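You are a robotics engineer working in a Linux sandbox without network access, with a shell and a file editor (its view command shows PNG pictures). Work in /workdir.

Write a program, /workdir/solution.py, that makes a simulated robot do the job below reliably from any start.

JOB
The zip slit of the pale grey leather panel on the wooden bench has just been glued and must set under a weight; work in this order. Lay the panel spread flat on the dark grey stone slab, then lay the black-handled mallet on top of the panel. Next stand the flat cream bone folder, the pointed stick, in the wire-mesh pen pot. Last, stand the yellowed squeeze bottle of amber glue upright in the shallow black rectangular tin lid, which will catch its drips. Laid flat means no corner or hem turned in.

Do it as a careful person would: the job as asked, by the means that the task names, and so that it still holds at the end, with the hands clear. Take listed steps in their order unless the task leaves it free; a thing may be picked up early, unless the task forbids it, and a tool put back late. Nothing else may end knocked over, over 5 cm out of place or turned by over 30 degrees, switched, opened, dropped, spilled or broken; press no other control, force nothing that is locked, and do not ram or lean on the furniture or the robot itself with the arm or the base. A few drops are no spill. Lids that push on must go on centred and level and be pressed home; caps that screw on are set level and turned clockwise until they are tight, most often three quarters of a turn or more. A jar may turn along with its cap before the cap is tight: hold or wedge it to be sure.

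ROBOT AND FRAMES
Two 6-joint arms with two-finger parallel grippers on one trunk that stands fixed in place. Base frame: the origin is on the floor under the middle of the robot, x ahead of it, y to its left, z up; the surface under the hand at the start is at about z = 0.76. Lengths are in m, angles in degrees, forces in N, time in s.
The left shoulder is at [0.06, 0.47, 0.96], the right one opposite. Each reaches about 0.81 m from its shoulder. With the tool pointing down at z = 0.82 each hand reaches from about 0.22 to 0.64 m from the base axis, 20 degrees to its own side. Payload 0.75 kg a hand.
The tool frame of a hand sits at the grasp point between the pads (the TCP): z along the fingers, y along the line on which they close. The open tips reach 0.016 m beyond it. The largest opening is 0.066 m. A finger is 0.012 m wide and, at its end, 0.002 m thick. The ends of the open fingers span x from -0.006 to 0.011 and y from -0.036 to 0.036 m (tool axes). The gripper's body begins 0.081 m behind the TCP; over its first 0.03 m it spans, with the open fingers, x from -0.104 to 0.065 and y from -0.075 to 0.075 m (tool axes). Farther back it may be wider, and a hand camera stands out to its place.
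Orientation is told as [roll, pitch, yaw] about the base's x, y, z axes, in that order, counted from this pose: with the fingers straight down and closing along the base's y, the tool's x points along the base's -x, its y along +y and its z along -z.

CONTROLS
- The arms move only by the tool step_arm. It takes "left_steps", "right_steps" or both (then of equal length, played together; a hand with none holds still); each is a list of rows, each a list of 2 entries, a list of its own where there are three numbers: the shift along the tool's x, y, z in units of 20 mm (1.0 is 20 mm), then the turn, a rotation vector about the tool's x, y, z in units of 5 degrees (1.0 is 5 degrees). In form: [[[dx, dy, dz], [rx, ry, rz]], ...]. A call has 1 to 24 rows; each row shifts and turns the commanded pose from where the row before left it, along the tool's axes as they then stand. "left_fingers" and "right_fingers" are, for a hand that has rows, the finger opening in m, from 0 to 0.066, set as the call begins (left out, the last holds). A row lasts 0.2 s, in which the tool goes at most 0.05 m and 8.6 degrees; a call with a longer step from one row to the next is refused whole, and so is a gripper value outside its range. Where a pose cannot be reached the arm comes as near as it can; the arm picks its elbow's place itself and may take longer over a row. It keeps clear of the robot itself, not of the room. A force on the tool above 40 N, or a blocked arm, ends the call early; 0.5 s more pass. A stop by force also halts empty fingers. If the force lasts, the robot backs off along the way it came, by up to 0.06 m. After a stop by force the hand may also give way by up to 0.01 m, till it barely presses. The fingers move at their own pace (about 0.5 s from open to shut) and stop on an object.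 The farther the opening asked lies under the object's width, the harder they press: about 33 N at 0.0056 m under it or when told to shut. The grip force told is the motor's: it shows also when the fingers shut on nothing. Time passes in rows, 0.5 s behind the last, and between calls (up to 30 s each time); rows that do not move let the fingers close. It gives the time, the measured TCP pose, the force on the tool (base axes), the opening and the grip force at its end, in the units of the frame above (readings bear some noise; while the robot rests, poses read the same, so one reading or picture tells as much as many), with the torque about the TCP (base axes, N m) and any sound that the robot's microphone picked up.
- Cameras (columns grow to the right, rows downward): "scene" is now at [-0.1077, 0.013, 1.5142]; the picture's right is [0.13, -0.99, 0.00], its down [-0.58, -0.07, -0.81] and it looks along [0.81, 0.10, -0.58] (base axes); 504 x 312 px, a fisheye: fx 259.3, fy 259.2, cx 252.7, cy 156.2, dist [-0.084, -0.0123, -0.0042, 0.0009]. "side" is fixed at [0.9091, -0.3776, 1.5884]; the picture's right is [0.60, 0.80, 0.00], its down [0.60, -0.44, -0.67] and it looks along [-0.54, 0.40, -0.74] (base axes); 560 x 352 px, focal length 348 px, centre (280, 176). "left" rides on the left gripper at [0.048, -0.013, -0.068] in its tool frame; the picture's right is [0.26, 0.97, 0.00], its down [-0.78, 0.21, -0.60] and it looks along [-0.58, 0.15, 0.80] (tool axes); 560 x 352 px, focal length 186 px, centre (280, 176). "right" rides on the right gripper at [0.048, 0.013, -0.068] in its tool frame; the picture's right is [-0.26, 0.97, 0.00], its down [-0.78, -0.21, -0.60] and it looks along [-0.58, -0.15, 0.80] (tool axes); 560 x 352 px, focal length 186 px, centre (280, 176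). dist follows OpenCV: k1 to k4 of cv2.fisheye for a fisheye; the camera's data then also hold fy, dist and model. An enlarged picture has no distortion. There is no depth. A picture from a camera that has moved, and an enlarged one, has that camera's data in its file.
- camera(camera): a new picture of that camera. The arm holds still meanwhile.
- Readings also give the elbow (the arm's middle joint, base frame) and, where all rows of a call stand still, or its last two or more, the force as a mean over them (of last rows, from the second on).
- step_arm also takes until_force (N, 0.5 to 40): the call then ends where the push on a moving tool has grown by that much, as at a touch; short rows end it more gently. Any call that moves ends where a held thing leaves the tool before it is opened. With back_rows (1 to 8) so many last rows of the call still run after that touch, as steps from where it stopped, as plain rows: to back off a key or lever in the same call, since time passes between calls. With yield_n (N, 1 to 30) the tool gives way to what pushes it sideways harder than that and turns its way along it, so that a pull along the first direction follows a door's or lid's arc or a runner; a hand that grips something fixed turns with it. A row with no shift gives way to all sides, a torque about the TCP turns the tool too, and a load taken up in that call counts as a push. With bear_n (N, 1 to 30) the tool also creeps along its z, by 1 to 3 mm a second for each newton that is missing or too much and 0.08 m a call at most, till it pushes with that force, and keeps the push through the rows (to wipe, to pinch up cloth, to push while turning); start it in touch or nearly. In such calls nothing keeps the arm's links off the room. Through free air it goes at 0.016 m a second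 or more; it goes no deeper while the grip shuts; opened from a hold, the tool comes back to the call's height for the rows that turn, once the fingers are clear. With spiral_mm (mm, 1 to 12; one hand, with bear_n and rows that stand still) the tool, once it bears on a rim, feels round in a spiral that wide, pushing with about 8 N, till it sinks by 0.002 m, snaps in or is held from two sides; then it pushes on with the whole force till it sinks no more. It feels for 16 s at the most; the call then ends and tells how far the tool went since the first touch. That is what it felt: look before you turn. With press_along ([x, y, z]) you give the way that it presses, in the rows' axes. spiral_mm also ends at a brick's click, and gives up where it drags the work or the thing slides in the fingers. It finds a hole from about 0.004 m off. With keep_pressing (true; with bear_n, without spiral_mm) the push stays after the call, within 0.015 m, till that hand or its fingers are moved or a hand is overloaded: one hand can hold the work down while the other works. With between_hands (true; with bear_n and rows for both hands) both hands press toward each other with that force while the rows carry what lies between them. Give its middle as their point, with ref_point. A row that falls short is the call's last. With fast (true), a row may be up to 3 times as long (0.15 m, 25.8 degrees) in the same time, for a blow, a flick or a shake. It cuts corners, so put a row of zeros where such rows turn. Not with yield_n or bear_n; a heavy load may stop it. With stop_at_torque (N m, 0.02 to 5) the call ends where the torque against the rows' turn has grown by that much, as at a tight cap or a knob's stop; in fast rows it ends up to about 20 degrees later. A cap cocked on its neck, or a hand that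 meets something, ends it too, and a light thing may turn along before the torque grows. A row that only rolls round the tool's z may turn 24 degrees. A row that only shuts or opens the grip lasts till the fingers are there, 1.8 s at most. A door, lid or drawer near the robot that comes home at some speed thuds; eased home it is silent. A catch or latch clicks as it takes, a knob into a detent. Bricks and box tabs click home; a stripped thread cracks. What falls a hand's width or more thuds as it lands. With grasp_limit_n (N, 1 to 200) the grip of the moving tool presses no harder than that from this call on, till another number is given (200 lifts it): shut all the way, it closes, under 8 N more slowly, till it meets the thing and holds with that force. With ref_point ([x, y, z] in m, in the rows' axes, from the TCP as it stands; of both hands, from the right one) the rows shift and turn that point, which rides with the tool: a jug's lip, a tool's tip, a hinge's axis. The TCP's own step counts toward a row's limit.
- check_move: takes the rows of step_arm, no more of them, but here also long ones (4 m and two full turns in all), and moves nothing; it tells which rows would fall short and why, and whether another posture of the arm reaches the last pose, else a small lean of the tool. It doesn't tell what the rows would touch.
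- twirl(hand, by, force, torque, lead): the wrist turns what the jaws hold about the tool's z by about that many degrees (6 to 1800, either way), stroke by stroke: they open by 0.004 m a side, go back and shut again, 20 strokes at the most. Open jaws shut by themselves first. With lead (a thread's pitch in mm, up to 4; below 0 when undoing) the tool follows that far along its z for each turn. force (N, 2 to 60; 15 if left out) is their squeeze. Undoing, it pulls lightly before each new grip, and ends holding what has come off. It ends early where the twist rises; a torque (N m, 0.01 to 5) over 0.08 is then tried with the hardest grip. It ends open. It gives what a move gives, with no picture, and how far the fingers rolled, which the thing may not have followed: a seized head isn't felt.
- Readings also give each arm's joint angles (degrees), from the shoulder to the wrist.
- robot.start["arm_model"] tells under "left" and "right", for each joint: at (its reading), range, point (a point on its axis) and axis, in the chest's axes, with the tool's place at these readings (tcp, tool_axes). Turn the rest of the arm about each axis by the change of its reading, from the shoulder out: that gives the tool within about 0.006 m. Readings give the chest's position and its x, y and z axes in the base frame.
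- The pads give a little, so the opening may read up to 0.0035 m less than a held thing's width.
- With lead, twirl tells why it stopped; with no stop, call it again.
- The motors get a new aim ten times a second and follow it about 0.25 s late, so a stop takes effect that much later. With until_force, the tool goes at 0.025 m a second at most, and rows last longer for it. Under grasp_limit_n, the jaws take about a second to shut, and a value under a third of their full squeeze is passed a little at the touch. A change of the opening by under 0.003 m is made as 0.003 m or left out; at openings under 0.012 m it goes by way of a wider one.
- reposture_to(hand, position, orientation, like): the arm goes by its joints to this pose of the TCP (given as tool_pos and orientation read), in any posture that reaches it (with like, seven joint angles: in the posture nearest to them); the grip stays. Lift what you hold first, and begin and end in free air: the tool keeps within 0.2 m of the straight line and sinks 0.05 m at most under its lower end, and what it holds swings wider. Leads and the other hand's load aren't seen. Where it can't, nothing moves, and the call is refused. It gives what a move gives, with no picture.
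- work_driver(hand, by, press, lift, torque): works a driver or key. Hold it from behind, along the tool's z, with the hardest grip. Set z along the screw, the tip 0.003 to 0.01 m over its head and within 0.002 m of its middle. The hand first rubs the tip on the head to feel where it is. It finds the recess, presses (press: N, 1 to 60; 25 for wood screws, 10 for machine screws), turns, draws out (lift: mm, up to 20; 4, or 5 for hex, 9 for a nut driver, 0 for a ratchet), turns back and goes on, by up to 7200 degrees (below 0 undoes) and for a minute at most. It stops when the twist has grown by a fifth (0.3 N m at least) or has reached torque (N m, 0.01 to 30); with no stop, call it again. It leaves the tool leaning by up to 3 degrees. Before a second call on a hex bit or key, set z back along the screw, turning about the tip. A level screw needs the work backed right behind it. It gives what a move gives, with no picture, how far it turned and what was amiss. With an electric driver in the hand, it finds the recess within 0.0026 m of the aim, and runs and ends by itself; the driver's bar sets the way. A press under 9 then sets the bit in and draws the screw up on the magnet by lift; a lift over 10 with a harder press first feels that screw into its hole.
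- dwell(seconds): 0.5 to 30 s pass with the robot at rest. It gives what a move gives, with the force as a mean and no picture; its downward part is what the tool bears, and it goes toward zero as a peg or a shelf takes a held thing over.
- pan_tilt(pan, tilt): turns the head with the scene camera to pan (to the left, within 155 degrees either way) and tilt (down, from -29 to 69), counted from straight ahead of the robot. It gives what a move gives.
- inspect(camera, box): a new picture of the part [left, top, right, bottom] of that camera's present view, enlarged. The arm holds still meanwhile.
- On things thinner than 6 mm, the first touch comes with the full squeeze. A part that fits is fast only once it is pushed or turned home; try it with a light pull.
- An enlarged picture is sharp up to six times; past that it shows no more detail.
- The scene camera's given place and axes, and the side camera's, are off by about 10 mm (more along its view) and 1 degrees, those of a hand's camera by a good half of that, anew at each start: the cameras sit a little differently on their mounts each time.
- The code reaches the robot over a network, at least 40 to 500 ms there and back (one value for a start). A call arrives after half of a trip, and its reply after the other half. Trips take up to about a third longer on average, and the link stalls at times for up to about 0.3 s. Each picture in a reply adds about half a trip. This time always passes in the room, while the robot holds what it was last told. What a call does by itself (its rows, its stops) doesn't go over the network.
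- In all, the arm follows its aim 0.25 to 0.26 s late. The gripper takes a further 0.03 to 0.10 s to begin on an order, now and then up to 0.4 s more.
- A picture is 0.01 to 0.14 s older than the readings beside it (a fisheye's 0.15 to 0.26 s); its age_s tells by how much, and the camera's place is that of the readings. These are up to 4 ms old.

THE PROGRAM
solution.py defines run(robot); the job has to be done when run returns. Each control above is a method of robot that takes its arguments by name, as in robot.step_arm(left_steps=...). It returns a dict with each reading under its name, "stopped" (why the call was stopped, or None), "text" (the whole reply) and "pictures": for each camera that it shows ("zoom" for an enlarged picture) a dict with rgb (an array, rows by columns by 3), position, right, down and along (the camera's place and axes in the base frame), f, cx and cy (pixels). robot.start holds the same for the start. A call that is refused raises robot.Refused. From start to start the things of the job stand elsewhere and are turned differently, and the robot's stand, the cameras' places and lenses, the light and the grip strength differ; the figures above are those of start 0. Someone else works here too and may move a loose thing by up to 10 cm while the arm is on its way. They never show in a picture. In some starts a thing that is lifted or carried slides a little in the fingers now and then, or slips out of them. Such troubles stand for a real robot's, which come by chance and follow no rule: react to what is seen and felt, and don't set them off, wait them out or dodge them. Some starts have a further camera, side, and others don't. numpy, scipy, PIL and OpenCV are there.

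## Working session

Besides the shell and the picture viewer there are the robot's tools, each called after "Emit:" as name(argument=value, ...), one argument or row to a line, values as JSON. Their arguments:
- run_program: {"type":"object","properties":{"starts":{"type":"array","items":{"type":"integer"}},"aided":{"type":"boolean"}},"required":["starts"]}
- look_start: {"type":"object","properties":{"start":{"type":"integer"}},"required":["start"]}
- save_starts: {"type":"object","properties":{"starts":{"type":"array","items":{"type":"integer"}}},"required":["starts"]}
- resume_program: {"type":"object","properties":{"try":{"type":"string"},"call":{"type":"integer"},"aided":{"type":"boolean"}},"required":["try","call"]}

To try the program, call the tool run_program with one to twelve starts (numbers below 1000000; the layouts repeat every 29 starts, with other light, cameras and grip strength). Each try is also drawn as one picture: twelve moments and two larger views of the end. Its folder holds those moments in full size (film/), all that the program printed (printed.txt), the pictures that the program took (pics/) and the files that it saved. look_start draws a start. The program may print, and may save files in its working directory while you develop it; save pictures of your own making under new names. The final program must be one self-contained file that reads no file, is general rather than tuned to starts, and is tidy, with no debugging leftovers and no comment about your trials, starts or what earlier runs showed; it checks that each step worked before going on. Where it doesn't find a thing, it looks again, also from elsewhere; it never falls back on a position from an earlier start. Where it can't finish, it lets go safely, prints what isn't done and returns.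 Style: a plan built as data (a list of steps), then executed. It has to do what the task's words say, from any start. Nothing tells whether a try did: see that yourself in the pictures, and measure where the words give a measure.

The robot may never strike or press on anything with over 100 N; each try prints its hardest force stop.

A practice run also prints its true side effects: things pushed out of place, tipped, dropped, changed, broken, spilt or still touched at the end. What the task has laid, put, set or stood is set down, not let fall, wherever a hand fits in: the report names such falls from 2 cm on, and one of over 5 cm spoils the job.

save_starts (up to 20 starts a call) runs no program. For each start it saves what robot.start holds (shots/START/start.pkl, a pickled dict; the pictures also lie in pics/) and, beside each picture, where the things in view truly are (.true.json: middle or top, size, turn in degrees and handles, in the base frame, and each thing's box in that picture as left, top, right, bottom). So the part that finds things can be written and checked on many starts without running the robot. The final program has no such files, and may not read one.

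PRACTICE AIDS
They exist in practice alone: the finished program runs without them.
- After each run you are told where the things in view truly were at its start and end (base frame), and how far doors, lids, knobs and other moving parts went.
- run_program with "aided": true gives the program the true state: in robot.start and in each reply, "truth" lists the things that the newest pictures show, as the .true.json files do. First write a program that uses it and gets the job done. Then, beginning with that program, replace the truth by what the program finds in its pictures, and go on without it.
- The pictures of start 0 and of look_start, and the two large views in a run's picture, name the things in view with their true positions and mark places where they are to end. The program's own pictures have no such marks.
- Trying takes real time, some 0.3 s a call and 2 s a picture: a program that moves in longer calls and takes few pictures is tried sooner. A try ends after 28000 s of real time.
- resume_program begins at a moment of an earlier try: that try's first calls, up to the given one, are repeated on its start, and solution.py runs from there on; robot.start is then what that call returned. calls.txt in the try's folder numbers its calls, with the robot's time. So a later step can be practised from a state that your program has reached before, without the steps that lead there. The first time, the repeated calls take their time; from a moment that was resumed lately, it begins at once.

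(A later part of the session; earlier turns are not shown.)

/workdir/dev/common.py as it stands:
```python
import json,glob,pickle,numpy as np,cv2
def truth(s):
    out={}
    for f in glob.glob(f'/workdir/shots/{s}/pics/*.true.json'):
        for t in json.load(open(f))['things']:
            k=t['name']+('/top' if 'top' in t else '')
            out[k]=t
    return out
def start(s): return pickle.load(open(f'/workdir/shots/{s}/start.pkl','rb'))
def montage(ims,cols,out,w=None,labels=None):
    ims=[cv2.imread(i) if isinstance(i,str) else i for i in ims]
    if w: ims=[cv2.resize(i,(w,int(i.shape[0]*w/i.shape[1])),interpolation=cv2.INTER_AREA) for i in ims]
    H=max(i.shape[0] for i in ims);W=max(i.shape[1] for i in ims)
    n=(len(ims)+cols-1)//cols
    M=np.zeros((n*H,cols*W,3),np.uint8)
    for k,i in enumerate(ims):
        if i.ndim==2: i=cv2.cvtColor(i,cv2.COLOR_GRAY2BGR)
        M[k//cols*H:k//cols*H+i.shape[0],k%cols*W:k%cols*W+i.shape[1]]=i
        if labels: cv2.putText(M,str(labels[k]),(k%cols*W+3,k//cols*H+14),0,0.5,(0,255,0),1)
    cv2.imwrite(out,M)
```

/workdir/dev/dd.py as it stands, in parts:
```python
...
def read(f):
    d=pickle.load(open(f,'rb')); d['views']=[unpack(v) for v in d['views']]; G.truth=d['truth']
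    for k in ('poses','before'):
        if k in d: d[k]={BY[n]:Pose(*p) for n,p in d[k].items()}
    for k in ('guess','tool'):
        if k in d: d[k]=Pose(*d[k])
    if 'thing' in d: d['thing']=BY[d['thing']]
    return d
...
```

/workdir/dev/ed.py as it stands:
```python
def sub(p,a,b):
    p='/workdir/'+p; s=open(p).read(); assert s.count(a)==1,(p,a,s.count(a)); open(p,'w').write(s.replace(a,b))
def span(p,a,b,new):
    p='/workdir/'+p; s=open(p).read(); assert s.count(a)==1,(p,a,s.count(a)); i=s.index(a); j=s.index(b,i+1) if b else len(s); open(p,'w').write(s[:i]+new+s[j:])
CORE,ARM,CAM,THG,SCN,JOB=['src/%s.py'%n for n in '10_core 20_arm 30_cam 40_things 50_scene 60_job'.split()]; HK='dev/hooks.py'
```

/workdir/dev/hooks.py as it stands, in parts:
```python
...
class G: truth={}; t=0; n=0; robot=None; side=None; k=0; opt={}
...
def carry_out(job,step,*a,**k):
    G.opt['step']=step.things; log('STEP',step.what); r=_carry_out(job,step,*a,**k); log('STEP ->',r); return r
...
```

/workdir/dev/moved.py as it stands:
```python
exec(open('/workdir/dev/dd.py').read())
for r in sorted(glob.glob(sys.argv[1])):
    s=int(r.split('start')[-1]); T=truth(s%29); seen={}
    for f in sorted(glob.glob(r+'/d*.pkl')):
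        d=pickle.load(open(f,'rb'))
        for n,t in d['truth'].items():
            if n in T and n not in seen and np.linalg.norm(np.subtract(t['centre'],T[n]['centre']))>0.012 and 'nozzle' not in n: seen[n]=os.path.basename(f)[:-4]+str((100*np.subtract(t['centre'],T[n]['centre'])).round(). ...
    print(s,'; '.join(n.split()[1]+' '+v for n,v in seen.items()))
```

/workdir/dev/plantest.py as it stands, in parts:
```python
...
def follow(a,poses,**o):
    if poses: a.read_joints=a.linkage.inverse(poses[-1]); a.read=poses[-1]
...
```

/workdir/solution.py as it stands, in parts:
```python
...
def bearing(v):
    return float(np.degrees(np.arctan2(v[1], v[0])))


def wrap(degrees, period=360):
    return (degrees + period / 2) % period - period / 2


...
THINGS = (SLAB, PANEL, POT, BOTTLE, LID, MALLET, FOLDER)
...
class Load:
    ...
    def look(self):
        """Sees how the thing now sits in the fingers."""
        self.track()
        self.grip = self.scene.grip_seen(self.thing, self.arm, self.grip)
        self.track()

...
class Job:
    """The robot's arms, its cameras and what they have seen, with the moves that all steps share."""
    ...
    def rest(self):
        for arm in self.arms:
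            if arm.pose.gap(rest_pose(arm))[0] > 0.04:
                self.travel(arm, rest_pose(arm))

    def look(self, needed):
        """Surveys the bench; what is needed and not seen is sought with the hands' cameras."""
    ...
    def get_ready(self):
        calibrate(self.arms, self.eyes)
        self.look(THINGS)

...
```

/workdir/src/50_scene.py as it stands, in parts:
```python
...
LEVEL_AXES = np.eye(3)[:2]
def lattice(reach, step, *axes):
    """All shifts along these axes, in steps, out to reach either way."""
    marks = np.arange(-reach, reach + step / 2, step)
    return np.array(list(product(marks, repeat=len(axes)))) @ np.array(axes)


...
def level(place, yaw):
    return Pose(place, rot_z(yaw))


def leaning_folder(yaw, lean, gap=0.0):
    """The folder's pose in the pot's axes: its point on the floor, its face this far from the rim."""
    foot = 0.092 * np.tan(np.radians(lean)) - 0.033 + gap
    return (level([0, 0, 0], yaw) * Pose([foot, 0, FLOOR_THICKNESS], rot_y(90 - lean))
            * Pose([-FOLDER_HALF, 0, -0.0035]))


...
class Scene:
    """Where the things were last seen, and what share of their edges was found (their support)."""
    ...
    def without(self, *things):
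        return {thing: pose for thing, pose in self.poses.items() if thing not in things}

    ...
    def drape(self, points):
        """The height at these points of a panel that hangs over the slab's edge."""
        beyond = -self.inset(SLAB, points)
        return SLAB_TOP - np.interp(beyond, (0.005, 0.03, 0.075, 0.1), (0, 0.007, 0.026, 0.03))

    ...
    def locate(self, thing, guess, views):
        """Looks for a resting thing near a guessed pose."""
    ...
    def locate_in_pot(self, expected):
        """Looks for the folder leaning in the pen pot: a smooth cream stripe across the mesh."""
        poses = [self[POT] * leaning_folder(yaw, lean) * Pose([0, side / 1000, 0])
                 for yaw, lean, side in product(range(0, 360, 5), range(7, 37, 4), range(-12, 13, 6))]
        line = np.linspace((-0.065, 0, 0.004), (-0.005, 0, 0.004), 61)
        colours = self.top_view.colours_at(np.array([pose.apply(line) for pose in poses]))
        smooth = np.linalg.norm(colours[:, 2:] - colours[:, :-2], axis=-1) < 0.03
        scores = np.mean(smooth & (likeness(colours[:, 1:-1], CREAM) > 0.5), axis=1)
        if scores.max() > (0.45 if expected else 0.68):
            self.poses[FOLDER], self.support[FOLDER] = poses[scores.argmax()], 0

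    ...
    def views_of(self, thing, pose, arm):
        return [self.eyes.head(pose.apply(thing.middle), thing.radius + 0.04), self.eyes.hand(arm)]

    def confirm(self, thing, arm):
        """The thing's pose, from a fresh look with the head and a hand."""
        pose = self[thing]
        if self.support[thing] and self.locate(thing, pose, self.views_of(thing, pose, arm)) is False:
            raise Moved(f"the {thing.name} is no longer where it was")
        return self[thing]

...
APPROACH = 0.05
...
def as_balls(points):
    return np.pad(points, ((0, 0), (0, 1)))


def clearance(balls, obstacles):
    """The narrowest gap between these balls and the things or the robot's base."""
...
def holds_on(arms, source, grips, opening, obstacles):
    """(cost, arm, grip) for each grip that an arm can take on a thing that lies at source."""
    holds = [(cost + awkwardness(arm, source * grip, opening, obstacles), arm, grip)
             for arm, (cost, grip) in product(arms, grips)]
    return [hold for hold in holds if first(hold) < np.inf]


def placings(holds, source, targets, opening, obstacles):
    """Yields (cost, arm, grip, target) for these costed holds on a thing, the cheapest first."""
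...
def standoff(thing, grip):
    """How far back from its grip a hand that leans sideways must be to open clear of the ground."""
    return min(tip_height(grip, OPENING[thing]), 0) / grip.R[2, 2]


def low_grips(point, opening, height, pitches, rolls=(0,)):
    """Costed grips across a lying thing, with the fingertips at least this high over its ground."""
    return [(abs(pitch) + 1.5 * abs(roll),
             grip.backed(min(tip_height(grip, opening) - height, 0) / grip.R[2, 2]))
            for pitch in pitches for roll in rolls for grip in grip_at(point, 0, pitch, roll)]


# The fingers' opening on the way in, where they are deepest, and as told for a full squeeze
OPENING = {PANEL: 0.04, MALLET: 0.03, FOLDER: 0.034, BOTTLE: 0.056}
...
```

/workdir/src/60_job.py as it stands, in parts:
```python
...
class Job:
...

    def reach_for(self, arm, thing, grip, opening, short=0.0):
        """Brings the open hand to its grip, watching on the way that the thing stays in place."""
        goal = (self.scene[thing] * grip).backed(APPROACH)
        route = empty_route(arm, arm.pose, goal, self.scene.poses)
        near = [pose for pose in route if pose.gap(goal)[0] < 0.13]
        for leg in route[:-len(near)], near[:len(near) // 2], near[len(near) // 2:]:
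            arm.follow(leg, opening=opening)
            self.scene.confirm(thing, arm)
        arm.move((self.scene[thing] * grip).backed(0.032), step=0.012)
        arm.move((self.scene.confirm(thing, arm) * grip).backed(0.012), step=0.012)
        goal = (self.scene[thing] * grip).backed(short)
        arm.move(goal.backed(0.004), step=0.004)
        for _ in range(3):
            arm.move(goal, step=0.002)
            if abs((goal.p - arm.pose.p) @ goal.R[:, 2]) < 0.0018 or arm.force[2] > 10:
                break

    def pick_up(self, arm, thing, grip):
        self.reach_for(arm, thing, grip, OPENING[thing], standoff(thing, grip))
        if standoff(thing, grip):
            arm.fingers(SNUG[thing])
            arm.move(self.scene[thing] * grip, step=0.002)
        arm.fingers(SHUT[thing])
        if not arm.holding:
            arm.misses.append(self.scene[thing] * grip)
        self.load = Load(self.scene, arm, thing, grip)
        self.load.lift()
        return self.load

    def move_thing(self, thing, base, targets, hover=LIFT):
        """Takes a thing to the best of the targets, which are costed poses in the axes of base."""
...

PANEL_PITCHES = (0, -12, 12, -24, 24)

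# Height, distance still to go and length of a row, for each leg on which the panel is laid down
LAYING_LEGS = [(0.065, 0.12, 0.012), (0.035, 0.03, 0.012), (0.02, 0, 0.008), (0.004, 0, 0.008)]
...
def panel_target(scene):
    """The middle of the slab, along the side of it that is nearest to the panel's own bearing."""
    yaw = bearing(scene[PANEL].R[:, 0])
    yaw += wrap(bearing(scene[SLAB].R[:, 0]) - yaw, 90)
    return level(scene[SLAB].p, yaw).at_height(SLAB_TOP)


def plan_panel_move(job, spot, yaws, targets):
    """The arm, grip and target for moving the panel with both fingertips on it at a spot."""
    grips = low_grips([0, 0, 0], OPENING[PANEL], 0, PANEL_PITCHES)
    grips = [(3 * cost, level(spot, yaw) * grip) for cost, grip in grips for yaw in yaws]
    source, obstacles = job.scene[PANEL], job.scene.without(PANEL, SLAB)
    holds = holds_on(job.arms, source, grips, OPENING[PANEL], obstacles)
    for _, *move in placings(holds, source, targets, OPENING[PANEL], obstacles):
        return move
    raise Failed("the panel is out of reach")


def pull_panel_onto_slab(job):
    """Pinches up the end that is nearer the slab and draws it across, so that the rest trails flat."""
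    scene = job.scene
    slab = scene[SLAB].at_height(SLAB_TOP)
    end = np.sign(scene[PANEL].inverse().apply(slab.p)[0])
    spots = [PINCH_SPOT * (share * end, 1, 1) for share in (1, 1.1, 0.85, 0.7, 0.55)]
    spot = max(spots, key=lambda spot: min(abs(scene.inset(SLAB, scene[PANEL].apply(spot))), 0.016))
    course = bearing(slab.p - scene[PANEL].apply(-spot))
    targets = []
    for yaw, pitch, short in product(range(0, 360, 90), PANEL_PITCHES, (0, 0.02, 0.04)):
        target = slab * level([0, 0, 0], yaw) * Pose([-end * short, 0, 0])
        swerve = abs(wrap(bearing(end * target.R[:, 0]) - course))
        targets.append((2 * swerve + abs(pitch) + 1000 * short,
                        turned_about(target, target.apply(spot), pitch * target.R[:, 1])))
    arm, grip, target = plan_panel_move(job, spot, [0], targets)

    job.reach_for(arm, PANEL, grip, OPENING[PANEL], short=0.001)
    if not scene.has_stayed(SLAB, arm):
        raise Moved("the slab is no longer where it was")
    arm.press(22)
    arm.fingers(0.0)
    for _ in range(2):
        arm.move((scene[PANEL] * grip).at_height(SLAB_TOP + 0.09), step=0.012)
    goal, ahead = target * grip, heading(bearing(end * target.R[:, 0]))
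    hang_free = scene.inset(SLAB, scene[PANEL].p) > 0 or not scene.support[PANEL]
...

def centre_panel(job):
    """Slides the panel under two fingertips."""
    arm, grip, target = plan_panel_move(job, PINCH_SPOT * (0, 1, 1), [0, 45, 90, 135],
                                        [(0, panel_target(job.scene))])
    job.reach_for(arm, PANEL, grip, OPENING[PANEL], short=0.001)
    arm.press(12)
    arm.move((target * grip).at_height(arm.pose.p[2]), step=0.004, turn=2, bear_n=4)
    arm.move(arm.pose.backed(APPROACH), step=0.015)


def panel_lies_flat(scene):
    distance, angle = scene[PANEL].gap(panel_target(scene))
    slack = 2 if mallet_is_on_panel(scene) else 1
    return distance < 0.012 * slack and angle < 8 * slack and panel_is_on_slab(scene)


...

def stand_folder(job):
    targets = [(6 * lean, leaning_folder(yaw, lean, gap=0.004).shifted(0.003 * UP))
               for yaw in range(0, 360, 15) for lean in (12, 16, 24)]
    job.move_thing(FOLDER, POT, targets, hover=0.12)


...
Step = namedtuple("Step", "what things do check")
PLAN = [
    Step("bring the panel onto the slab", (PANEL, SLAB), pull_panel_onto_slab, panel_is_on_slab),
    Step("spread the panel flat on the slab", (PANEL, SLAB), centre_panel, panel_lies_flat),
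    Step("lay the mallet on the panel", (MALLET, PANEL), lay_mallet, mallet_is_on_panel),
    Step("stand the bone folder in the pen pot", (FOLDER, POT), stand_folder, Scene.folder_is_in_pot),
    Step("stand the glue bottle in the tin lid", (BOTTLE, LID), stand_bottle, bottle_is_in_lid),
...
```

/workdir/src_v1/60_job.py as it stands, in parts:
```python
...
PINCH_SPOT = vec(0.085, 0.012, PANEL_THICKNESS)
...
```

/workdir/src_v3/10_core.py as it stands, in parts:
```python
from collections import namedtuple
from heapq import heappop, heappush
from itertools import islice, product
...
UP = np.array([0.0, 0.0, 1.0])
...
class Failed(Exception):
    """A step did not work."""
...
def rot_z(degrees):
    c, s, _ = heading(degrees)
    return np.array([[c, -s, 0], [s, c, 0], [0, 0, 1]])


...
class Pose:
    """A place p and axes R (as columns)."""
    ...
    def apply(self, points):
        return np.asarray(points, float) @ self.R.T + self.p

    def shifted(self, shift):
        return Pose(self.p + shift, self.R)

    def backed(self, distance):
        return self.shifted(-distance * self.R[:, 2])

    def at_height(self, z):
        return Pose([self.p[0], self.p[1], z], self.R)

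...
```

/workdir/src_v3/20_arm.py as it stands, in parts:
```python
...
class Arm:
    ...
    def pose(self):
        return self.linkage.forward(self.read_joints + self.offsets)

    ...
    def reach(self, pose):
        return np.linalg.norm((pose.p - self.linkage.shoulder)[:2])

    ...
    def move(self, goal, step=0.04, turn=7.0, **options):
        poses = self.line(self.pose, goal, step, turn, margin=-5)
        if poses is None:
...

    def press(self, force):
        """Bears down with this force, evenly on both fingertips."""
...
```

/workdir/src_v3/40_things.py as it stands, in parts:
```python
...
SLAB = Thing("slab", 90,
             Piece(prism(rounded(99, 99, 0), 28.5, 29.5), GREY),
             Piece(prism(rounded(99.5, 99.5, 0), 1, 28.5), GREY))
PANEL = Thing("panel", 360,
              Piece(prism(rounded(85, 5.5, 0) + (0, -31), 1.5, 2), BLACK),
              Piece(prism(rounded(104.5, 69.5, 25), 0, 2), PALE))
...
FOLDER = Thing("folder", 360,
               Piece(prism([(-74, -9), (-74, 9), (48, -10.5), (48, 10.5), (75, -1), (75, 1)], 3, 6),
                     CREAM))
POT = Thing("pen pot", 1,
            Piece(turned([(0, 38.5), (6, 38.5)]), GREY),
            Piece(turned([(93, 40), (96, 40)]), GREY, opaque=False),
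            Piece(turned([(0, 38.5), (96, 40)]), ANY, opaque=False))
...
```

View /workdir/dev/v.png

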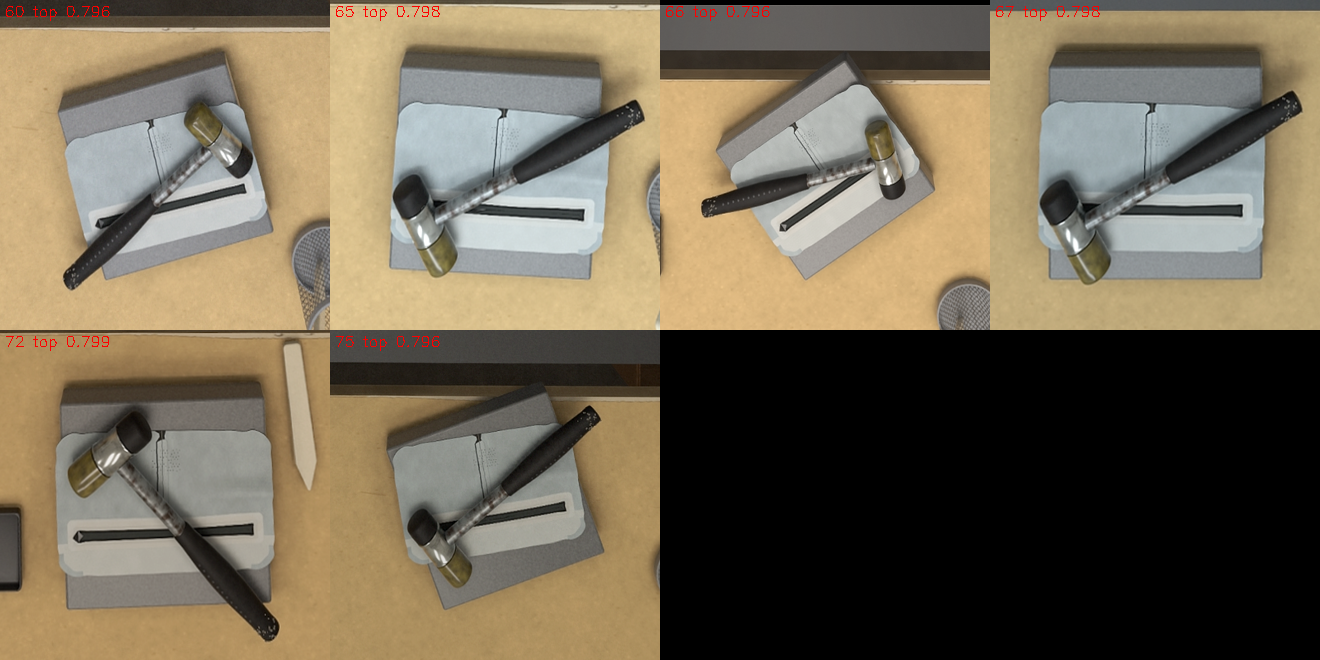

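```bash
cd /workdir && sed -n 112,130p runs/036_start65/log.txt | cut -c1-200; cat dev/fstat.py; python dev/fstat.py '03[356]*'
```

```text
236    mv 4 l [309.4 297.5 803.6] F[ -3.   1. -12.] w17.4 off [-1.9 -0.3 -3.1] 0.7 e130
237    mv 1 l [310.2 297.8 805.9] F[  6.  -0. -10.] w17.4 off [-1.2 -0.  -0.7] 0.6 e130
237   fit#57 folder 2 held 1.00 [284. 238. 790.] -114 err [-4.8 -0.   0.2] -0.5 tilt 1/0
237   HELD folder before: err [-4.9  0.5 -0.6] -0.6 tilt 0/0 after: err [-4.8 -0.   0.2] -0.5 tilt 1/0 w17.4
237   fit#59 pen pot 1 held 0.98 [443. 148. 760.] 1 err [-1.9  0.4 -0. ] 0.1 tilt 0/0
237 survey d27 missing [] cpu 1
251    mv 42 l [ 448.   122.6 1026.3] F[-15.   8.  -3.] w17.4 off [-2.4 -1.2 -0. ] 0.8 e91
251   fit#64 pen pot 2 held 0.98 [443. 148. 760.] 1 err [-1.9  0.4 -0. ] 0.1 tilt 0/0
251   fit#65 folder 2 held 1.00 [450. 118. 958.] 101 err [-3.6 -1.5 -0.9] -2.5 tilt 80/78
251   HELD folder before: err [-4.8  1.  -0.2] -0.8 tilt 78/78 after: err [-3.6 -1.5 -0.9] -2.5 tilt 80/78 w17.4
255    mv 13 l [451.9 125.  923.6] F[ 3. -1.  6.] w17.4 off [1.8 1.3 0.6] 0.2 e99
257    mv 3 l [450.4 124.7 913.9] F[ 3. -1.  6.] w17.4 off [0.2 1.  0.9] 0.2 e100
258    mv 5 l [450.1 124.1 903.2] F[-1.  2.  6.] w17.4 off [-0.1  0.4 -1.9] 0.4 e101
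260   fingers l [450.1 124.1 903.2] F[-1.  2.  6.] w17.4 -> l [449.6 124.  902.3] F[-5.  4.  4.] w34.4
262    mv 4 l [439.4 154.1 942.5] F[14. -9. -4.] w34.4 off [-1.8 -1.3 -2.1] 0.5 e104
266    mv 14 l [ 249.   501.7 1049.7] F[ 3. -2. -8.] w34.4 off [-1.   1.7 -0.3] 1.9 e121
266   fit#67 pen pot 1  0.98 [443. 148. 760.] 1 err [-2.   0.4 -0. ] 0.3 tilt 0/0
266 survey d30 missing [] cpu 1
266 STEP -> True
exec(open('/workdir/dev/dd.py').read())
for r in sorted(sum([glob.glob('/workdir/runs/'+a) for a in sys.argv[1:]],[])):
    out=[]; g=None
    for f in sorted(glob.glob(r+'/d*.pkl')):
        d=pickle.load(open(f,'rb')); t=d['truth'][NAMES[FOLDER]]
        if t['tilt']>40 and d.get('thing')=='folder': g=Pose(*d['guess']).inverse()*Pose(*d['tool']); e=1000*(np.array(t['centre'])-Pose(*d['guess']).apply([0,0,.0035])); pe=1000*(np.array(d['truth'][NAMES[POT]]['centre'])-d['poses']['pen pot'][0]); h=-unit(Pose(*d['guess']).R[:,0]*(1,1,0))
        if t['tilt']>40 and 'before' in d: out.append(90-t['tilt'])
    if g: print(r[14:],'pitch %.0f'%np.degrees(np.arcsin(g.R[0,2])),'err out %.1f z %.1f'%((e-pe)@h,e[2]),out)
033_start18 pitch 21 err out 6.6 z -0.9 [13, 13, 13]
033_start19 pitch 21 err out 4.4 z -4.6 [14, 14, 14]
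033_start20 pitch 36 err out 0.2 z -0.9 [17, 17, 17]
033_start22 pitch 29 err out -0.0 z -3.0 [34, 34, 34, 34, 34]
033_start23 pitch 14 err out 3.9 z -1.5 [11, 11, 11, 11, 11]
033_start24 pitch 33 err out 0.6 z -2.3 [35, 35, 35]
033_start26 pitch 22 err out -0.0 z -4.0 [35, 35, 35, 35, 35]
033_start28 pitch 34 err out 2.1 z -1.5 [35, 35, 35]
033_start6 pitch 15 err out 0.4 z -0.4 [16, 16, 16]
035_start100 pitch 33 err out 1.6 z -1.4 [14, 14, 14, 14, 14]
035_start101 pitch 35 err out 4.7 z 3.7 [14, 14, 14]
035_start104 pitch 29 err out 7.9 z -0.5 [14, 14, 14, 14, 14]
035_start108 pitch 1 err out -1.3 z 1.1 [14, 14, 14]
035_start112 pitch 22 err out 2.5 z 1.3 [11, 11, 11]
035_start16 pitch 12 err out -2.0 z -1.1 [17, 17, 17]
035_start30 pitch 27 err out 5.4 z -1.5 [13, 13, 13]
035_start31 pitch 6 err out 1.6 z -1.2 [15, 15, 15]
035_start32 pitch 36 err out 1.9 z -1.5 [14, 14, 14]
035_start34 pitch 14 err out 0.6 z -1.1 [14, 14, 14, 14, 14]
035_start36 pitch 34 err out -0.1 z -0.0 [15, 15, 15, 15, 15]
035_start91 pitch 15 err out 2.7 z 1.1 [14, 14, 14]
036_start60 pitch 7 err out -0.7 z -0.7 [14, 14, 14]
036_start65 pitch 34 err out 1.2 z 0.2 [17, 35, 35, 35, 35]
036_start66 pitch 14 err out 2.6 z -2.4 [12, 12, 12]
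036_start67 pitch 34 err out 3.5 z -1.1 [13, 13, 13]
036_start75 pitch 36 err out 6.1 z 0.0 [14, 14, 14, 14, 14]
```

```bash
cd /workdir && sed -i 's/for lean in (12, 16, 24)\]/for lean in (10, 14, 24)]/' src/60_job.py && export OMP_NUM_THREADS=1; (for s in 10 11 12; do timeout 560 python dev/plantest.py 'range(29)' $s > /tmp/q$s.txt 2>&1; done &) ; timeout 570 python dev/plantest.py 'range(29)' > /tmp/p2.txt 2>&1; cat /tmp/p2.txt | cut -d'|' -f3-; python dev/moved.py 'runs/03*' | tail -20
```

```text
 l40/0 drag68>61 h6 n22 t40 | l14/0 h14 n29 t66 | l80/0 h3 n22 t80 3s
 r31/7 drag65>61 h6 n18 t31 | l28/0 h15 n31 t52 | r72/0 h3 n25 t72 4s
 r20/0 drag62>61 h6 n25 t20 | l7/0 h16 n35 t73 | r46/0 h3 n17 t46 35s
 r19/15 drag62>61 h6 n21 t19 | l35/0 h16 n45 t45 | l72/0 h3 n25 t72 6s
 r33/30 drag68>61 h6 n24 t33 | l14/0 h17 n35 t66 | r46/0 h3 n20 t46 6s
 r21/7 drag62>61 h6 n20 t21 | l14/0 h12 n25 t66 | l64/0 h3 n16 t64 RELAY r22/0 h3 n21 t22 6s
 r20/0 h6 n19 t20 | l7/0 h14 n30 t73 | r80/0 h3 n18 t80 3s
 r40/0 drag68>67 h6 n32 t40 | l35/0 h17 n41 t45 | l72/0 h5 n15 t72 RELAY r46/0 h3 n17 t46 6s
 r48/36 drag69>61 h6 n21 t48 | l21/0 h16 n39 t59 | r80/0 h3 n22 t80 2s
 r31/7 drag64>61 h6 n46 t31 | l35/0 h17 n43 t45 | r46/0 h3 n19 t46 19s
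 r10/0 h6 n19 t10 | l0/0 h16 n37 t80 | l72/0 h3 n13 t72 RELAY r22/0 h3 n15 t22 7s
 r32/30 drag64>61 h6 n21 t32 | l7/0 h16 n37 t73 | r72/0 h3 n22 t72 4s
 r40/0 drag65>61 h6 n17 t40 | l14/0 h14 n30 t66 | l72/0 h3 n13 t72 RELAY r22/0 h3 n13 t22 7s
 r19/15 drag62>61 h6 n17 t19 | l35/0 h17 n41 t45 | l72/0 h3 n13 t72 RELAY r46/0 h3 n17 t46 10s
 r41/36 drag70>61 h7 n17 t41 | l14/0 h14 n37 t66 | r80/0 h3 n18 t80 2s
 r0/0 h6 n23 t0 | l0/0 h15 n34 t80 | r56/0 h3 n22 t56 5s
 r0/0 h6 n32 t0 | l7/0 h13 n27 t73 | r56/0 h3 n24 t56 4s
 r38/23 drag68>61 h6 n18 t38 | l35/0 h12 n39 t45 | l56/0 h3 n19 t56 RELAY r34/0 h3 n16 t34 9s
 r20/0 h6 n38 t20 | l21/0 h17 n33 t59 | r72/0 h3 n22 t72 4s
 r40/0 drag65>61 h6 n49 t40 | l14/0 h15 n30 t66 | r56/0 h3 n18 t56 4s
 r0/0 h6 n23 t0 | l35/0 h16 n45 t45 | r64/0 h3 n21 t64 3s
 r41/7 drag70>61 h6 n30 t41 | l7/0 h12 n30 t87 | r56/0 h3 n27 t56 3s
 r20/0 h6 n21 t20 | l28/0 h12 n33 t52 | l56/0 h3 n18 t56 RELAY r46/0 h3 n18 t46 8s
 r37/30 drag67>61 h6 n18 t37 | l14/0 h12 n25 t66 | l72/0 h3 n13 t72 RELAY r22/0 h3 n13 t22 6s
 r20/0 h6 n20 t20 | l35/0 h17 n42 t45 | l80/0 h3 n23 t80 3s
 r31/23 drag66>61 h6 n22 t31 | l21/0 h18 n34 t59 | r64/0 h3 n25 t64 4s
 r30/0 drag66>61 h6 n17 t30 | l21/0 h18 n32 t59 | l56/0 h3 n14 t56 RELAY r56/0 h3 n14 t56 5s
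 r40/0 drag69>61 h6 n19 t40 | l35/0 h16 n46 t45 | l64/0 h3 n16 t64 RELAY r34/0 h3 n13 t34 6s
 r20/0 h6 n24 t20 | l35/0 h16 n45 t45 | r72/0 h3 n23 t72 3s
6 panel d007_survey[ 7 23  3]; mallet d017_mallet[0 0 3]; bone d026_folder[0 0 3]; glue d035_bottle[0 0 3]
18 
100 panel d007_survey[ 7 28  3]; mallet d017_mallet[0 0 3]; bone d026_folder[0 0 3]; glue d035_bottle[0 0 2]
101 panel d007_survey[ 9 19  3]; mallet d022_mallet[-6 -5  4]; bone d030_folder[7 2 0]; glue d045_bottle[0 0 3]
104 panel d007_survey[ 3 32  3]; mallet d012_mallet[-5 -4  3]; bone d035_folder[0 0 3]; glue d044_bottle[0 0 3]
108 panel d007_survey[ 6 23  3]; mallet d012_mallet[-7 -4  4]; bone d026_folder[0 0 3]; glue d035_bottle[0 0 3]
112 panel d007_survey[ 8 23  3]; mallet d017_mallet[-4 -1  3]; bone d026_folder[0 0 3]; glue d035_bottle[0 0 4]
16 panel d007_survey[ 4 24  3]; mallet d012_mallet[0 0 3]; bone d021_folder[0 0 3]; glue d030_bottle[0 0 3]
30 panel d007_survey[ 5 26  3]; mallet d017_mallet[-3 -2  3]; bone d035_folder[0 0 3]; glue d044_bottle[0 0 3]
31 panel d007_survey[ 8 33  3]; mallet d017_mallet[0 0 3]; bone d033_folder[0 0 3]; glue d042_bottle[0 0 3]
32 panel d007_survey[ 6 22  3]; mallet d017_mallet[-1  0  3]; bone d026_folder[0 0 3]; glue d035_bottle[0 0 3]
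34 panel d007_survey[ 6 23  3]; mallet d017_mallet[-1  0  3]; bone d035_folder[0 0 3]; glue d044_bottle[0 0 4]
36 panel d007_survey[ 7 20  3]; mallet d017_mallet[0 0 4]; bone d026_folder[0 0 3]; glue d035_bottle[0 0 3]
91 panel d007_survey[ 2 30  3]; mallet d012_mallet[-7 -3  3]; bone d021_folder[0 0 3]; glue d030_bottle[0 0 3]
60 panel d007_survey[ 8 33  3]; mallet d017_mallet[0 0 4]; bone d026_folder[0 0 3]; glue d035_bottle[0 0 3]
65 panel d007_survey[ 6 21  3]; mallet d017_mallet[ 0 -1  4]; bone d026_folder[0 0 3]; glue d035_bottle[0 0 3]
66 panel d007_survey[ 2 26  3]; mallet d012_survey[-2 -1  0]; bone d031_folder[0 0 3]; glue d040_bottle[0 0 3]
67 panel d007_survey[ 8 24  3]; mallet d012_mallet[-1 -2  3]; bone d021_folder[0 0 3]; glue d030_bottle[0 0 3]
72 panel d007_survey[ 8 20  3]; mallet d022_mallet[-6 -5  3]
75 panel d007_survey[ 2 32  3]; mallet d012_mallet[-5 -3  3]; bone d030_folder[0 0 3]; glue d039_bottle[0 0 3]
```

```bash
cd /workdir && sleep 400; wc -l /tmp/q1?.txt; grep -h "FAIL\|RELAY" /tmp/q1?.txt | cut -c1-260
```

```text
  29 /tmp/q10.txt
  29 /tmp/q11.txt
  29 /tmp/q12.txt
   0 /tmp/q13.txt
  87 total
11  | r32/30 drag64>61 h6 n25 t32 | FAIL the folder is out of reach[([0.278, 0.104], 15), ([0.5, 0.283], 132)] 1s
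17  | r38/23 drag68>61 h6 n18 t38 | FAIL the folder is out of reach[([0.371, 0.245], 22), ([0.456, 0.339], 160)] 1s
16  | r0/0 h6 n18 t0 | l21/0 h3 n12 t21 RELAY l28/0 h12 n34 t52 14s
17  | r38/23 drag68>61 h6 n18 t38 | l14/0 h3 n9 t14 RELAY l7/0 h17 n55 t73 21s
```

```bash
cd /workdir && cat src/*.py > /tmp/all.py && awk 'length>100{print FILENAME": "FNR": "$0}' src/*.py; python -m pyflakes /tmp/all.py 2>&1 | head; python - <<'EOF'
import ast,re,collections
src=open('/tmp/all.py').read(); t=ast.parse(src)
names=set()
for n in ast.walk(t):
    if isinstance(n,(ast.FunctionDef,ast.ClassDef)): names.add(n.name)
    if isinstance(n,ast.Name) and isinstance(n.ctx,ast.Store): names.add(n.id)
    if isinstance(n,ast.Attribute) and isinstance(n.ctx,ast.Store): names.add(n.attr)
    if isinstance(n,ast.alias): names.add(n.asname or n.name)
    if isinstance(n,ast.arg): names.add(n.arg)
print([n for n in names if len(re.findall(r'\b'+n+r'\b',src))<2])
for f in ast.walk(t):
    if isinstance(f,ast.FunctionDef):
        loads={n.id for n in ast.walk(f) if isinstance(n,ast.Name) and isinstance(n.ctx,ast.Load)}
        st={n.id for n in ast.walk(f) if isinstance(n,ast.Name) and isinstance(n.ctx,ast.Store)}|{a.arg for a in f.args.args}
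        u=st-loads-{'_','self'}
        if u: print(f.name,u)
import builtins
loads={n.id for n in ast.walk(t) if isinstance(n,ast.Name) and isinstance(n.ctx,ast.Load)}
print(loads-names-set(dir(builtins)))
import symtable
top=symtable.symtable(src,'x','exec'); G={s.get_name() for s in top.get_symbols() if s.is_assigned() or s.is_imported()}
def walk(tb):
    for s in tb.get_symbols():
        if s.is_global() and s.get_name() not in G and not hasattr(builtins,s.get_name()): print('undefined',tb.get_name(),s.get_name())
    for c in tb.get_children(): walk(c)
walk(top)
EOF
grep -n "\.reply" src/*.py dev/hooks.py
```

```text
src/20_arm.py: 68:         """Degrees left before a joint's limit or a straight elbow or wrist; below 0 out of reach."""
src/20_arm.py: 98:         """Poses along a straight or bulging way from start to goal, or None if the arm can't follow."""
src/20_arm.py: 172:         """Goes along the poses. A stop of the nearly straight arm may be mere friction: it goes on."""
src/40_things.py: 200:         poses = [Pose(middle - rot_z(yaw) @ anchor, rot_z(yaw)) for yaw in range(0, thing.period, 5)]
src/50_scene.py: 24:     """The folder's pose in the pot's axes: its point on the floor, its face this far from the rim."""
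src/50_scene.py: 87:             return pose.at_height(self.drape(pose.apply([PINCH_SPOT, PINCH_SPOT * (-1, 1, 1)])).max())
src/50_scene.py: 136:                  for yaw, lean, side in product(range(0, 360, 5), range(7, 37, 4), range(-12, 13, 6))]
src/50_scene.py: 152:         """Takes the largest broad pale patch around the slab for a panel that has lost its shape."""
src/50_scene.py: 220:         if self.support[thing] and self.locate(thing, pose, self.views_of(thing, pose, arm)) is False:
src/50_scene.py: 225:         """Whether a thing still has this share of its support where it was last seen, or is hidden."""
src/60_job.py: 23:         """Slides a heavy thing along the bench to where the shoulder has the strength to raise it."""
src/60_job.py: 81:     """The robot's arms, its cameras and what they have seen, with the moves that all steps share."""
src/60_job.py: 155:             stops = [(0, level(spot, yaw)) for yaw in range(0, 360, 15) if yaw % thing.period in good]
src/60_job.py: 239:     """Pinches up the end that is nearer the slab and draws it across, so that the rest trails flat."""
src/60_job.py: 304:     """Its weight goes over the panel's middle, its head near the slit, its handle out of the way."""
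src/60_job.py: 352:     Step("stand the bone folder in the pen pot", (FOLDER, POT), stand_folder, Scene.folder_is_in_pot),
python3.13: No module named pyflakes
['__mul__', '__getitem__']
{'trouble'}
src/20_arm.py:54:        self.reply = reply
```

```bash
cd /workdir && cat > /tmp/e.py <<'EOF'
exec(open('/workdir/dev/ed.py').read())
sub(CORE,'from collections import namedtuple\n','''"""Weights a glued leather panel on a slab, then puts the bone folder and the glue bottle away.

The arms and cameras are first calibrated against each other on the grain of the bench. Each thing
is then found by fitting its shape to the edges in the pictures. PLAN, at the end of this file,
lists the steps; each is tried till a fresh look shows that it is done.
"""

from collections import namedtuple
''')
sub(ARM,"        self.reply = reply\n","")
sub(ARM,"Degrees left before a joint's limit or a straight elbow or wrist; below 0 out of reach.","Degrees left to a joint's limit or a straight elbow or wrist; below 0 out of reach.")
sub(ARM,"Poses along a straight or bulging way from start to goal, or None if the arm can't follow.","Poses along a straight or bulging way to the goal, or None if the arm can't follow.")
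sub(ARM,"Goes along the poses. A stop of the nearly straight arm may be mere friction: it goes on.","Goes along the poses. A nearly straight arm may be stopped by friction: it goes on.")
sub(THG,"poses = [Pose(middle - rot_z(yaw) @ anchor, rot_z(yaw)) for yaw in range(0, thing.period, 5)]","poses = [Pose(middle - R @ anchor, R) for R in map(rot_z, range(0, thing.period, 5))]")
sub(SCN,"The folder's pose in the pot's axes: its point on the floor, its face this far from the rim.","The folder's pose in the pot's axes: its point on the floor, its face this far off the rim.".replace("The folder's pose in the pot's axes","The folder in the pot's axes"))
sub(SCN,"""            return pose.at_height(self.drape(pose.apply([PINCH_SPOT, PINCH_SPOT * (-1, 1, 1)])).max())
""","""            ends = pose.apply([PINCH_SPOT, PINCH_SPOT * (-1, 1, 1)])
            return pose.at_height(self.drape(ends).max())
""")
sub(SCN,"""        poses = [self[POT] * leaning_folder(yaw, lean) * Pose([0, side / 1000, 0])
                 for yaw, lean, side in product(range(0, 360, 5), range(7, 37, 4), range(-12, 13, 6))]
""","""        stances = product(range(0, 360, 5), range(7, 37, 4), range(-12, 13, 6))
        poses = [self[POT] * leaning_folder(yaw, lean) * Pose([0, side / 1000, 0])
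                 for yaw, lean, side in stances]
""")
sub(SCN,"Takes the largest broad pale patch around the slab for a panel that has lost its shape.","Takes the largest broad pale patch near the slab for a panel that is out of shape.")
sub(SCN,"""        pose = self[thing]
        if self.support[thing] and self.locate(thing, pose, self.views_of(thing, pose, arm)) is False:
""","""        pose, fitted = self[thing], self.support[thing] > 0
        if fitted and self.locate(thing, pose, self.views_of(thing, pose, arm)) is False:
""")
sub(SCN,"Whether a thing still has this share of its support where it was last seen, or is hidden.","Whether a thing keeps this share of its support where it was last seen, or is hidden.")
sub(JOB,"Slides a heavy thing along the bench to where the shoulder has the strength to raise it.","Slides a heavy thing along the bench to where the shoulder can raise it.")
sub(JOB,"The robot's arms, its cameras and what they have seen, with the moves that all steps share.","The arms, the cameras and what they have seen, with the moves that all steps share.")
sub(JOB,"""            stops = [(0, level(spot, yaw)) for yaw in range(0, 360, 15) if yaw % thing.period in good]
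""","""            stops = [(0, level(spot, yaw)) for yaw in range(0, 360, 15)
                     if yaw % thing.period in good]
""")
sub(JOB,"Pinches up the end that is nearer the slab and draws it across, so that the rest trails flat.","Pinches up the end nearer the slab and draws it across, so that the rest trails flat.")
sub(JOB,"Its weight goes over the panel's middle, its head near the slit, its handle out of the way.","Lays the mallet across the panel with its head near the slit, its handle out of the way.")
sub(JOB,'''Step("stand the bone folder in the pen pot", (FOLDER, POT), stand_folder, Scene.folder_is_in_pot),''','''Step("stand the folder in the pen pot", (FOLDER, POT), stand_folder, Scene.folder_is_in_pot),''')

# sliding under two fingertips, shared by the panel and the folder
span(JOB,'def plan_panel_move(','def pull_panel_onto_slab','')
sub(JOB,'''PANEL_PITCHES = (0, -12, 12, -24, 24)

''','')
sub(SCN,'''# The fingers' opening on the way in''','''TOUCH_PITCHES = (0, -12, 12, -24, 24)

# The fingers' opening on the way in''')
sub(JOB,"product(range(0, 360, 90), PANEL_PITCHES,","product(range(0, 360, 90), TOUCH_PITCHES,")
sub(JOB,"plan_panel_move(job, spot, [0], targets)","job.plan_touch(PANEL, spot, [0], targets)")
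sub(JOB,'''    def reach_for(self, arm, thing, grip, opening, short=0.0):
''','''    def plan_touch(self, thing, spot, yaws, targets):
        """The arm, grip and target for moving a flat thing with both fingertips on it at a spot."""
        opening, source = OPENING[thing], self.scene[thing]
        grips = [(3 * cost, level(spot, yaw) * grip) for yaw in yaws
                 for cost, grip in low_grips([0, 0, 0], opening, 0, TOUCH_PITCHES)]
        obstacles = self.scene.without(thing, SLAB if thing is PANEL else PANEL)
        holds = holds_on(self.arms, source, grips, opening, obstacles)
        for _, *move in placings(holds, source, targets, opening, obstacles):
            return move
        raise Failed(f"the {thing.name} is out of reach")

    def reach_for(self, arm, thing, grip, short):
''')
sub(JOB,"arm.follow(leg, opening=opening)","arm.follow(leg, opening=OPENING[thing])")
sub(JOB,"self.reach_for(arm, thing, grip, OPENING[thing], standoff(thing, grip))","self.reach_for(arm, thing, grip, short=standoff(thing, grip))")
sub(JOB,'''    def pick_up(self, arm, thing, grip):
''','''    def slide(self, thing, spot, yaws, targets):
        """Slides a flat thing under two fingertips to the best of the costed targets."""
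        arm, grip, target = self.plan_touch(thing, spot, yaws, targets)
        self.reach_for(arm, thing, grip, short=0.001)
        arm.press(12)
        arm.move((target * grip).at_height(arm.pose.p[2]), step=0.004, turn=2, bear_n=4)
        arm.move(arm.pose.backed(APPROACH), step=0.015)

    def pick_up(self, arm, thing, grip):
''')
span(JOB,'def centre_panel(','def panel_lies_flat','''def centre_panel(job):
    job.slide(PANEL, PINCH_SPOT * (0, 1, 1), [0, 45, 90, 135], [(0, panel_target(job.scene))])


''')
sub(JOB,"job.reach_for(arm, PANEL, grip, OPENING[PANEL], short=0.001)","job.reach_for(arm, PANEL, grip, short=0.001)")
sub(JOB,'''def stand_folder(job):
''','''def free_folder(job):
    """Slides the folder away from whatever leaves no room for the fingers beside it."""
    targets, obstacles = [], job.scene.without(FOLDER, PANEL)
    for shift in lattice(0.04, 0.02, *LEVEL_AXES):
        target = job.scene[FOLDER].shifted(shift)
        room = min(clearance(as_balls(target.apply(FOLDER.skin)), obstacles), 0.06)
        targets.append((200 * np.linalg.norm(shift) - 3000 * room, target))
    job.slide(FOLDER, FOLDER.corners[:, 2].max() * UP, [90], targets)


def stand_folder(job):
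    if not job.holds(FOLDER, job.scene[FOLDER]):
        return free_folder(job)
''')
sub(JOB,"    job.move_thing(FOLDER, POT, targets, hover=0.12)","    return job.move_thing(FOLDER, POT, targets, hover=0.12)")
EOF
cat dev/ed.py; python /tmp/e.py; awk 'length>100{print FILENAME": "FNR": "$0}' src/*.py; grep -n "def pull_panel" -B14 src/60_job.py; grep -n "def centre_panel" -A8 src/60_job.py; cat dev/res.py dev/t3.py
```

```text
def sub(p,a,b):
    p='/workdir/'+p; s=open(p).read(); assert s.count(a)==1,(p,a,s.count(a)); open(p,'w').write(s.replace(a,b))
def span(p,a,b,new):
    p='/workdir/'+p; s=open(p).read(); assert s.count(a)==1,(p,a,s.count(a)); i=s.index(a); j=s.index(b,i+1) if b else len(s); open(p,'w').write(s[:i]+new+s[j:])
CORE,ARM,CAM,THG,SCN,JOB=['src/%s.py'%n for n in '10_core 20_arm 30_cam 40_things 50_scene 60_job'.split()]; HK='dev/hooks.py'
231-# ---------------------------------------------------------------- the panel
232-
233-# Height, distance still to go and length of a row, for each leg on which the panel is laid down
234-LAYING_LEGS = [(0.065, 0.12, 0.012), (0.035, 0.03, 0.012), (0.02, 0, 0.008), (0.004, 0, 0.008)]
235-UNFOLDING_LEGS = [(0.2, 0.12, 0.015), (0.16, 0.16, 0.015), (0.1, 0.1, 0.012), *LAYING_LEGS[1:]]
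236-
237-
238-def panel_target(scene):
239-    """The middle of the slab, along the side of it that is nearest to the panel's own bearing."""
240-    yaw = bearing(scene[PANEL].R[:, 0])
241-    yaw += wrap(bearing(scene[SLAB].R[:, 0]) - yaw, 90)
242-    return level(scene[SLAB].p, yaw).at_height(SLAB_TOP)
243-
244-
245:def pull_panel_onto_slab(job):
292:def centre_panel(job):
293-    job.slide(PANEL, PINCH_SPOT * (0, 1, 1), [0, 45, 90, 135], [(0, panel_target(job.scene))])
294-
295-
296-def panel_lies_flat(scene):
297-    distance, angle = scene[PANEL].gap(panel_target(scene))
298-    slack = 2 if mallet_is_on_panel(scene) else 1
299-    return distance < 0.012 * slack and angle < 8 * slack and panel_is_on_slab(scene)
300-
def resumed(robot,sid):
    import pickle
    s0=pickle.load(open('/workdir/shots/%d/start.pkl'%sid,'rb'))
    for k in s0: robot.start.setdefault(k,s0[k])
    G.robot=Spy(robot); G.key='_'.join(map(str,s0['left_tool_pos'])); G.sid=sid
    G.side=s0['pictures'].get('side'); G.opt.update(snap=1,moves=1)
    job=Job(G.robot)
    x=np.load('/workdir/dev/cal/%s.npy'%G.key).reshape(5,6); job.eyes.head_error=x[0]
    for i,a in enumerate(job.arms): a.offsets,a.mount_error=x[1+2*i:3+2*i]
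    return job
def peek(a,name=''):
    snap(a.pose.p*(1,1,.4)+(0,-.04,.47),'mv',52); t=G.truth[NAMES[PANEL]]
    log('  ',name,(1000*a.pose.p).round(),t['lies_open'],(1000*np.array(t['own_corners'])).astype(int).tolist())
def run(robot):
    job=resumed(robot,18); a=job.arms[0]; G.opt['snap']=0
    def show(n):
        G.robot.camera(camera='left'); t=G.truth[NAMES[FOLDER]]
        print(n,'t%.0f'%G.t,'z %.0f'%(1000*a.pose.p[2]),'w%.1f'%(1000*a.opening),a.squeeze,(1000*a.pose.inverse().apply(t['centre'])).round(1),t['tilt'])
        return a.holding
    show('start'); v=job.eyes.head(a.pose.p,0.03); save(v.rgb,'h'); save(job.eyes.hand(a).rgb,'w')
    for i in range(2): a.note(G.robot.dwell(seconds=8)); show('dwell')
    for dz in (-.015,.015,-.015,.015,.02,.02,.02,.02,.02,-.09,.09,-.09,.09):
        try: a.move(a.pose.shifted(dz*UP),step=.02)
        except Failed as e: print(e)
        if not show(dz): break
```

```bash
cd /workdir && cp runs/036*/*.npy dev/cal/ 2>/dev/null; cat > dev/t4.py <<'EOF'
def tweak():
    G.opt.update(snap=0,moves=1)
def _run(robot):
    job=Job(robot); job.get_ready(); sc=job.scene; G.opt['step']=(FOLDER,POT)
    S=sc[SLAB]; n=max([S.R[:,0],-S.R[:,0],S.R[:,1],-S.R[:,1]],key=lambda n:n@(sc[FOLDER].p-S.p))
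    yaw=bearing(sc[FOLDER].R[:,0]); yaw+=wrap(bearing(n)+90-yaw,180)
    T=level(sc[FOLDER].p+n*(0.1+0.023-n@(sc[FOLDER].p-S.p)),yaw)
    job.slide(FOLDER,0.006*UP,[90],[(0,T)]); job.rest(); job.look(THINGS)
    print('wanted',1000*T.p,round(yaw),'got',1000*sc[FOLDER].p,round(bearing(sc[FOLDER].R[:,0])),'holds',len(job.holds(FOLDER,sc[FOLDER])))
    print(carry_out(job,PLAN[3]))
EOF
cat src/*.py dev/hooks.py dev/t4.py > solution.py; export OMP_NUM_THREADS=1; python dev/plantest.py '[11,17]' 10; python dev/plantest.py '[0,1]'
```

```text
11  | r32/30 drag64>61 h6 n21 t32 | l0/0 h16 n37 t80 4s
17  | r38/23 drag68>61 h6 n18 t38 | l35/0 h12 n38 t45 2s
0 l0/0 | l0/0 | l40/0 drag68>61 h6 n22 t40 | l14/0 h14 n29 t66 | l80/0 h3 n22 t80 4s
1 r0/0 | l0/0 | r31/7 drag65>61 h6 n18 t31 | l28/0 h15 n31 t52 | r72/0 h3 n25 t72 4s
```

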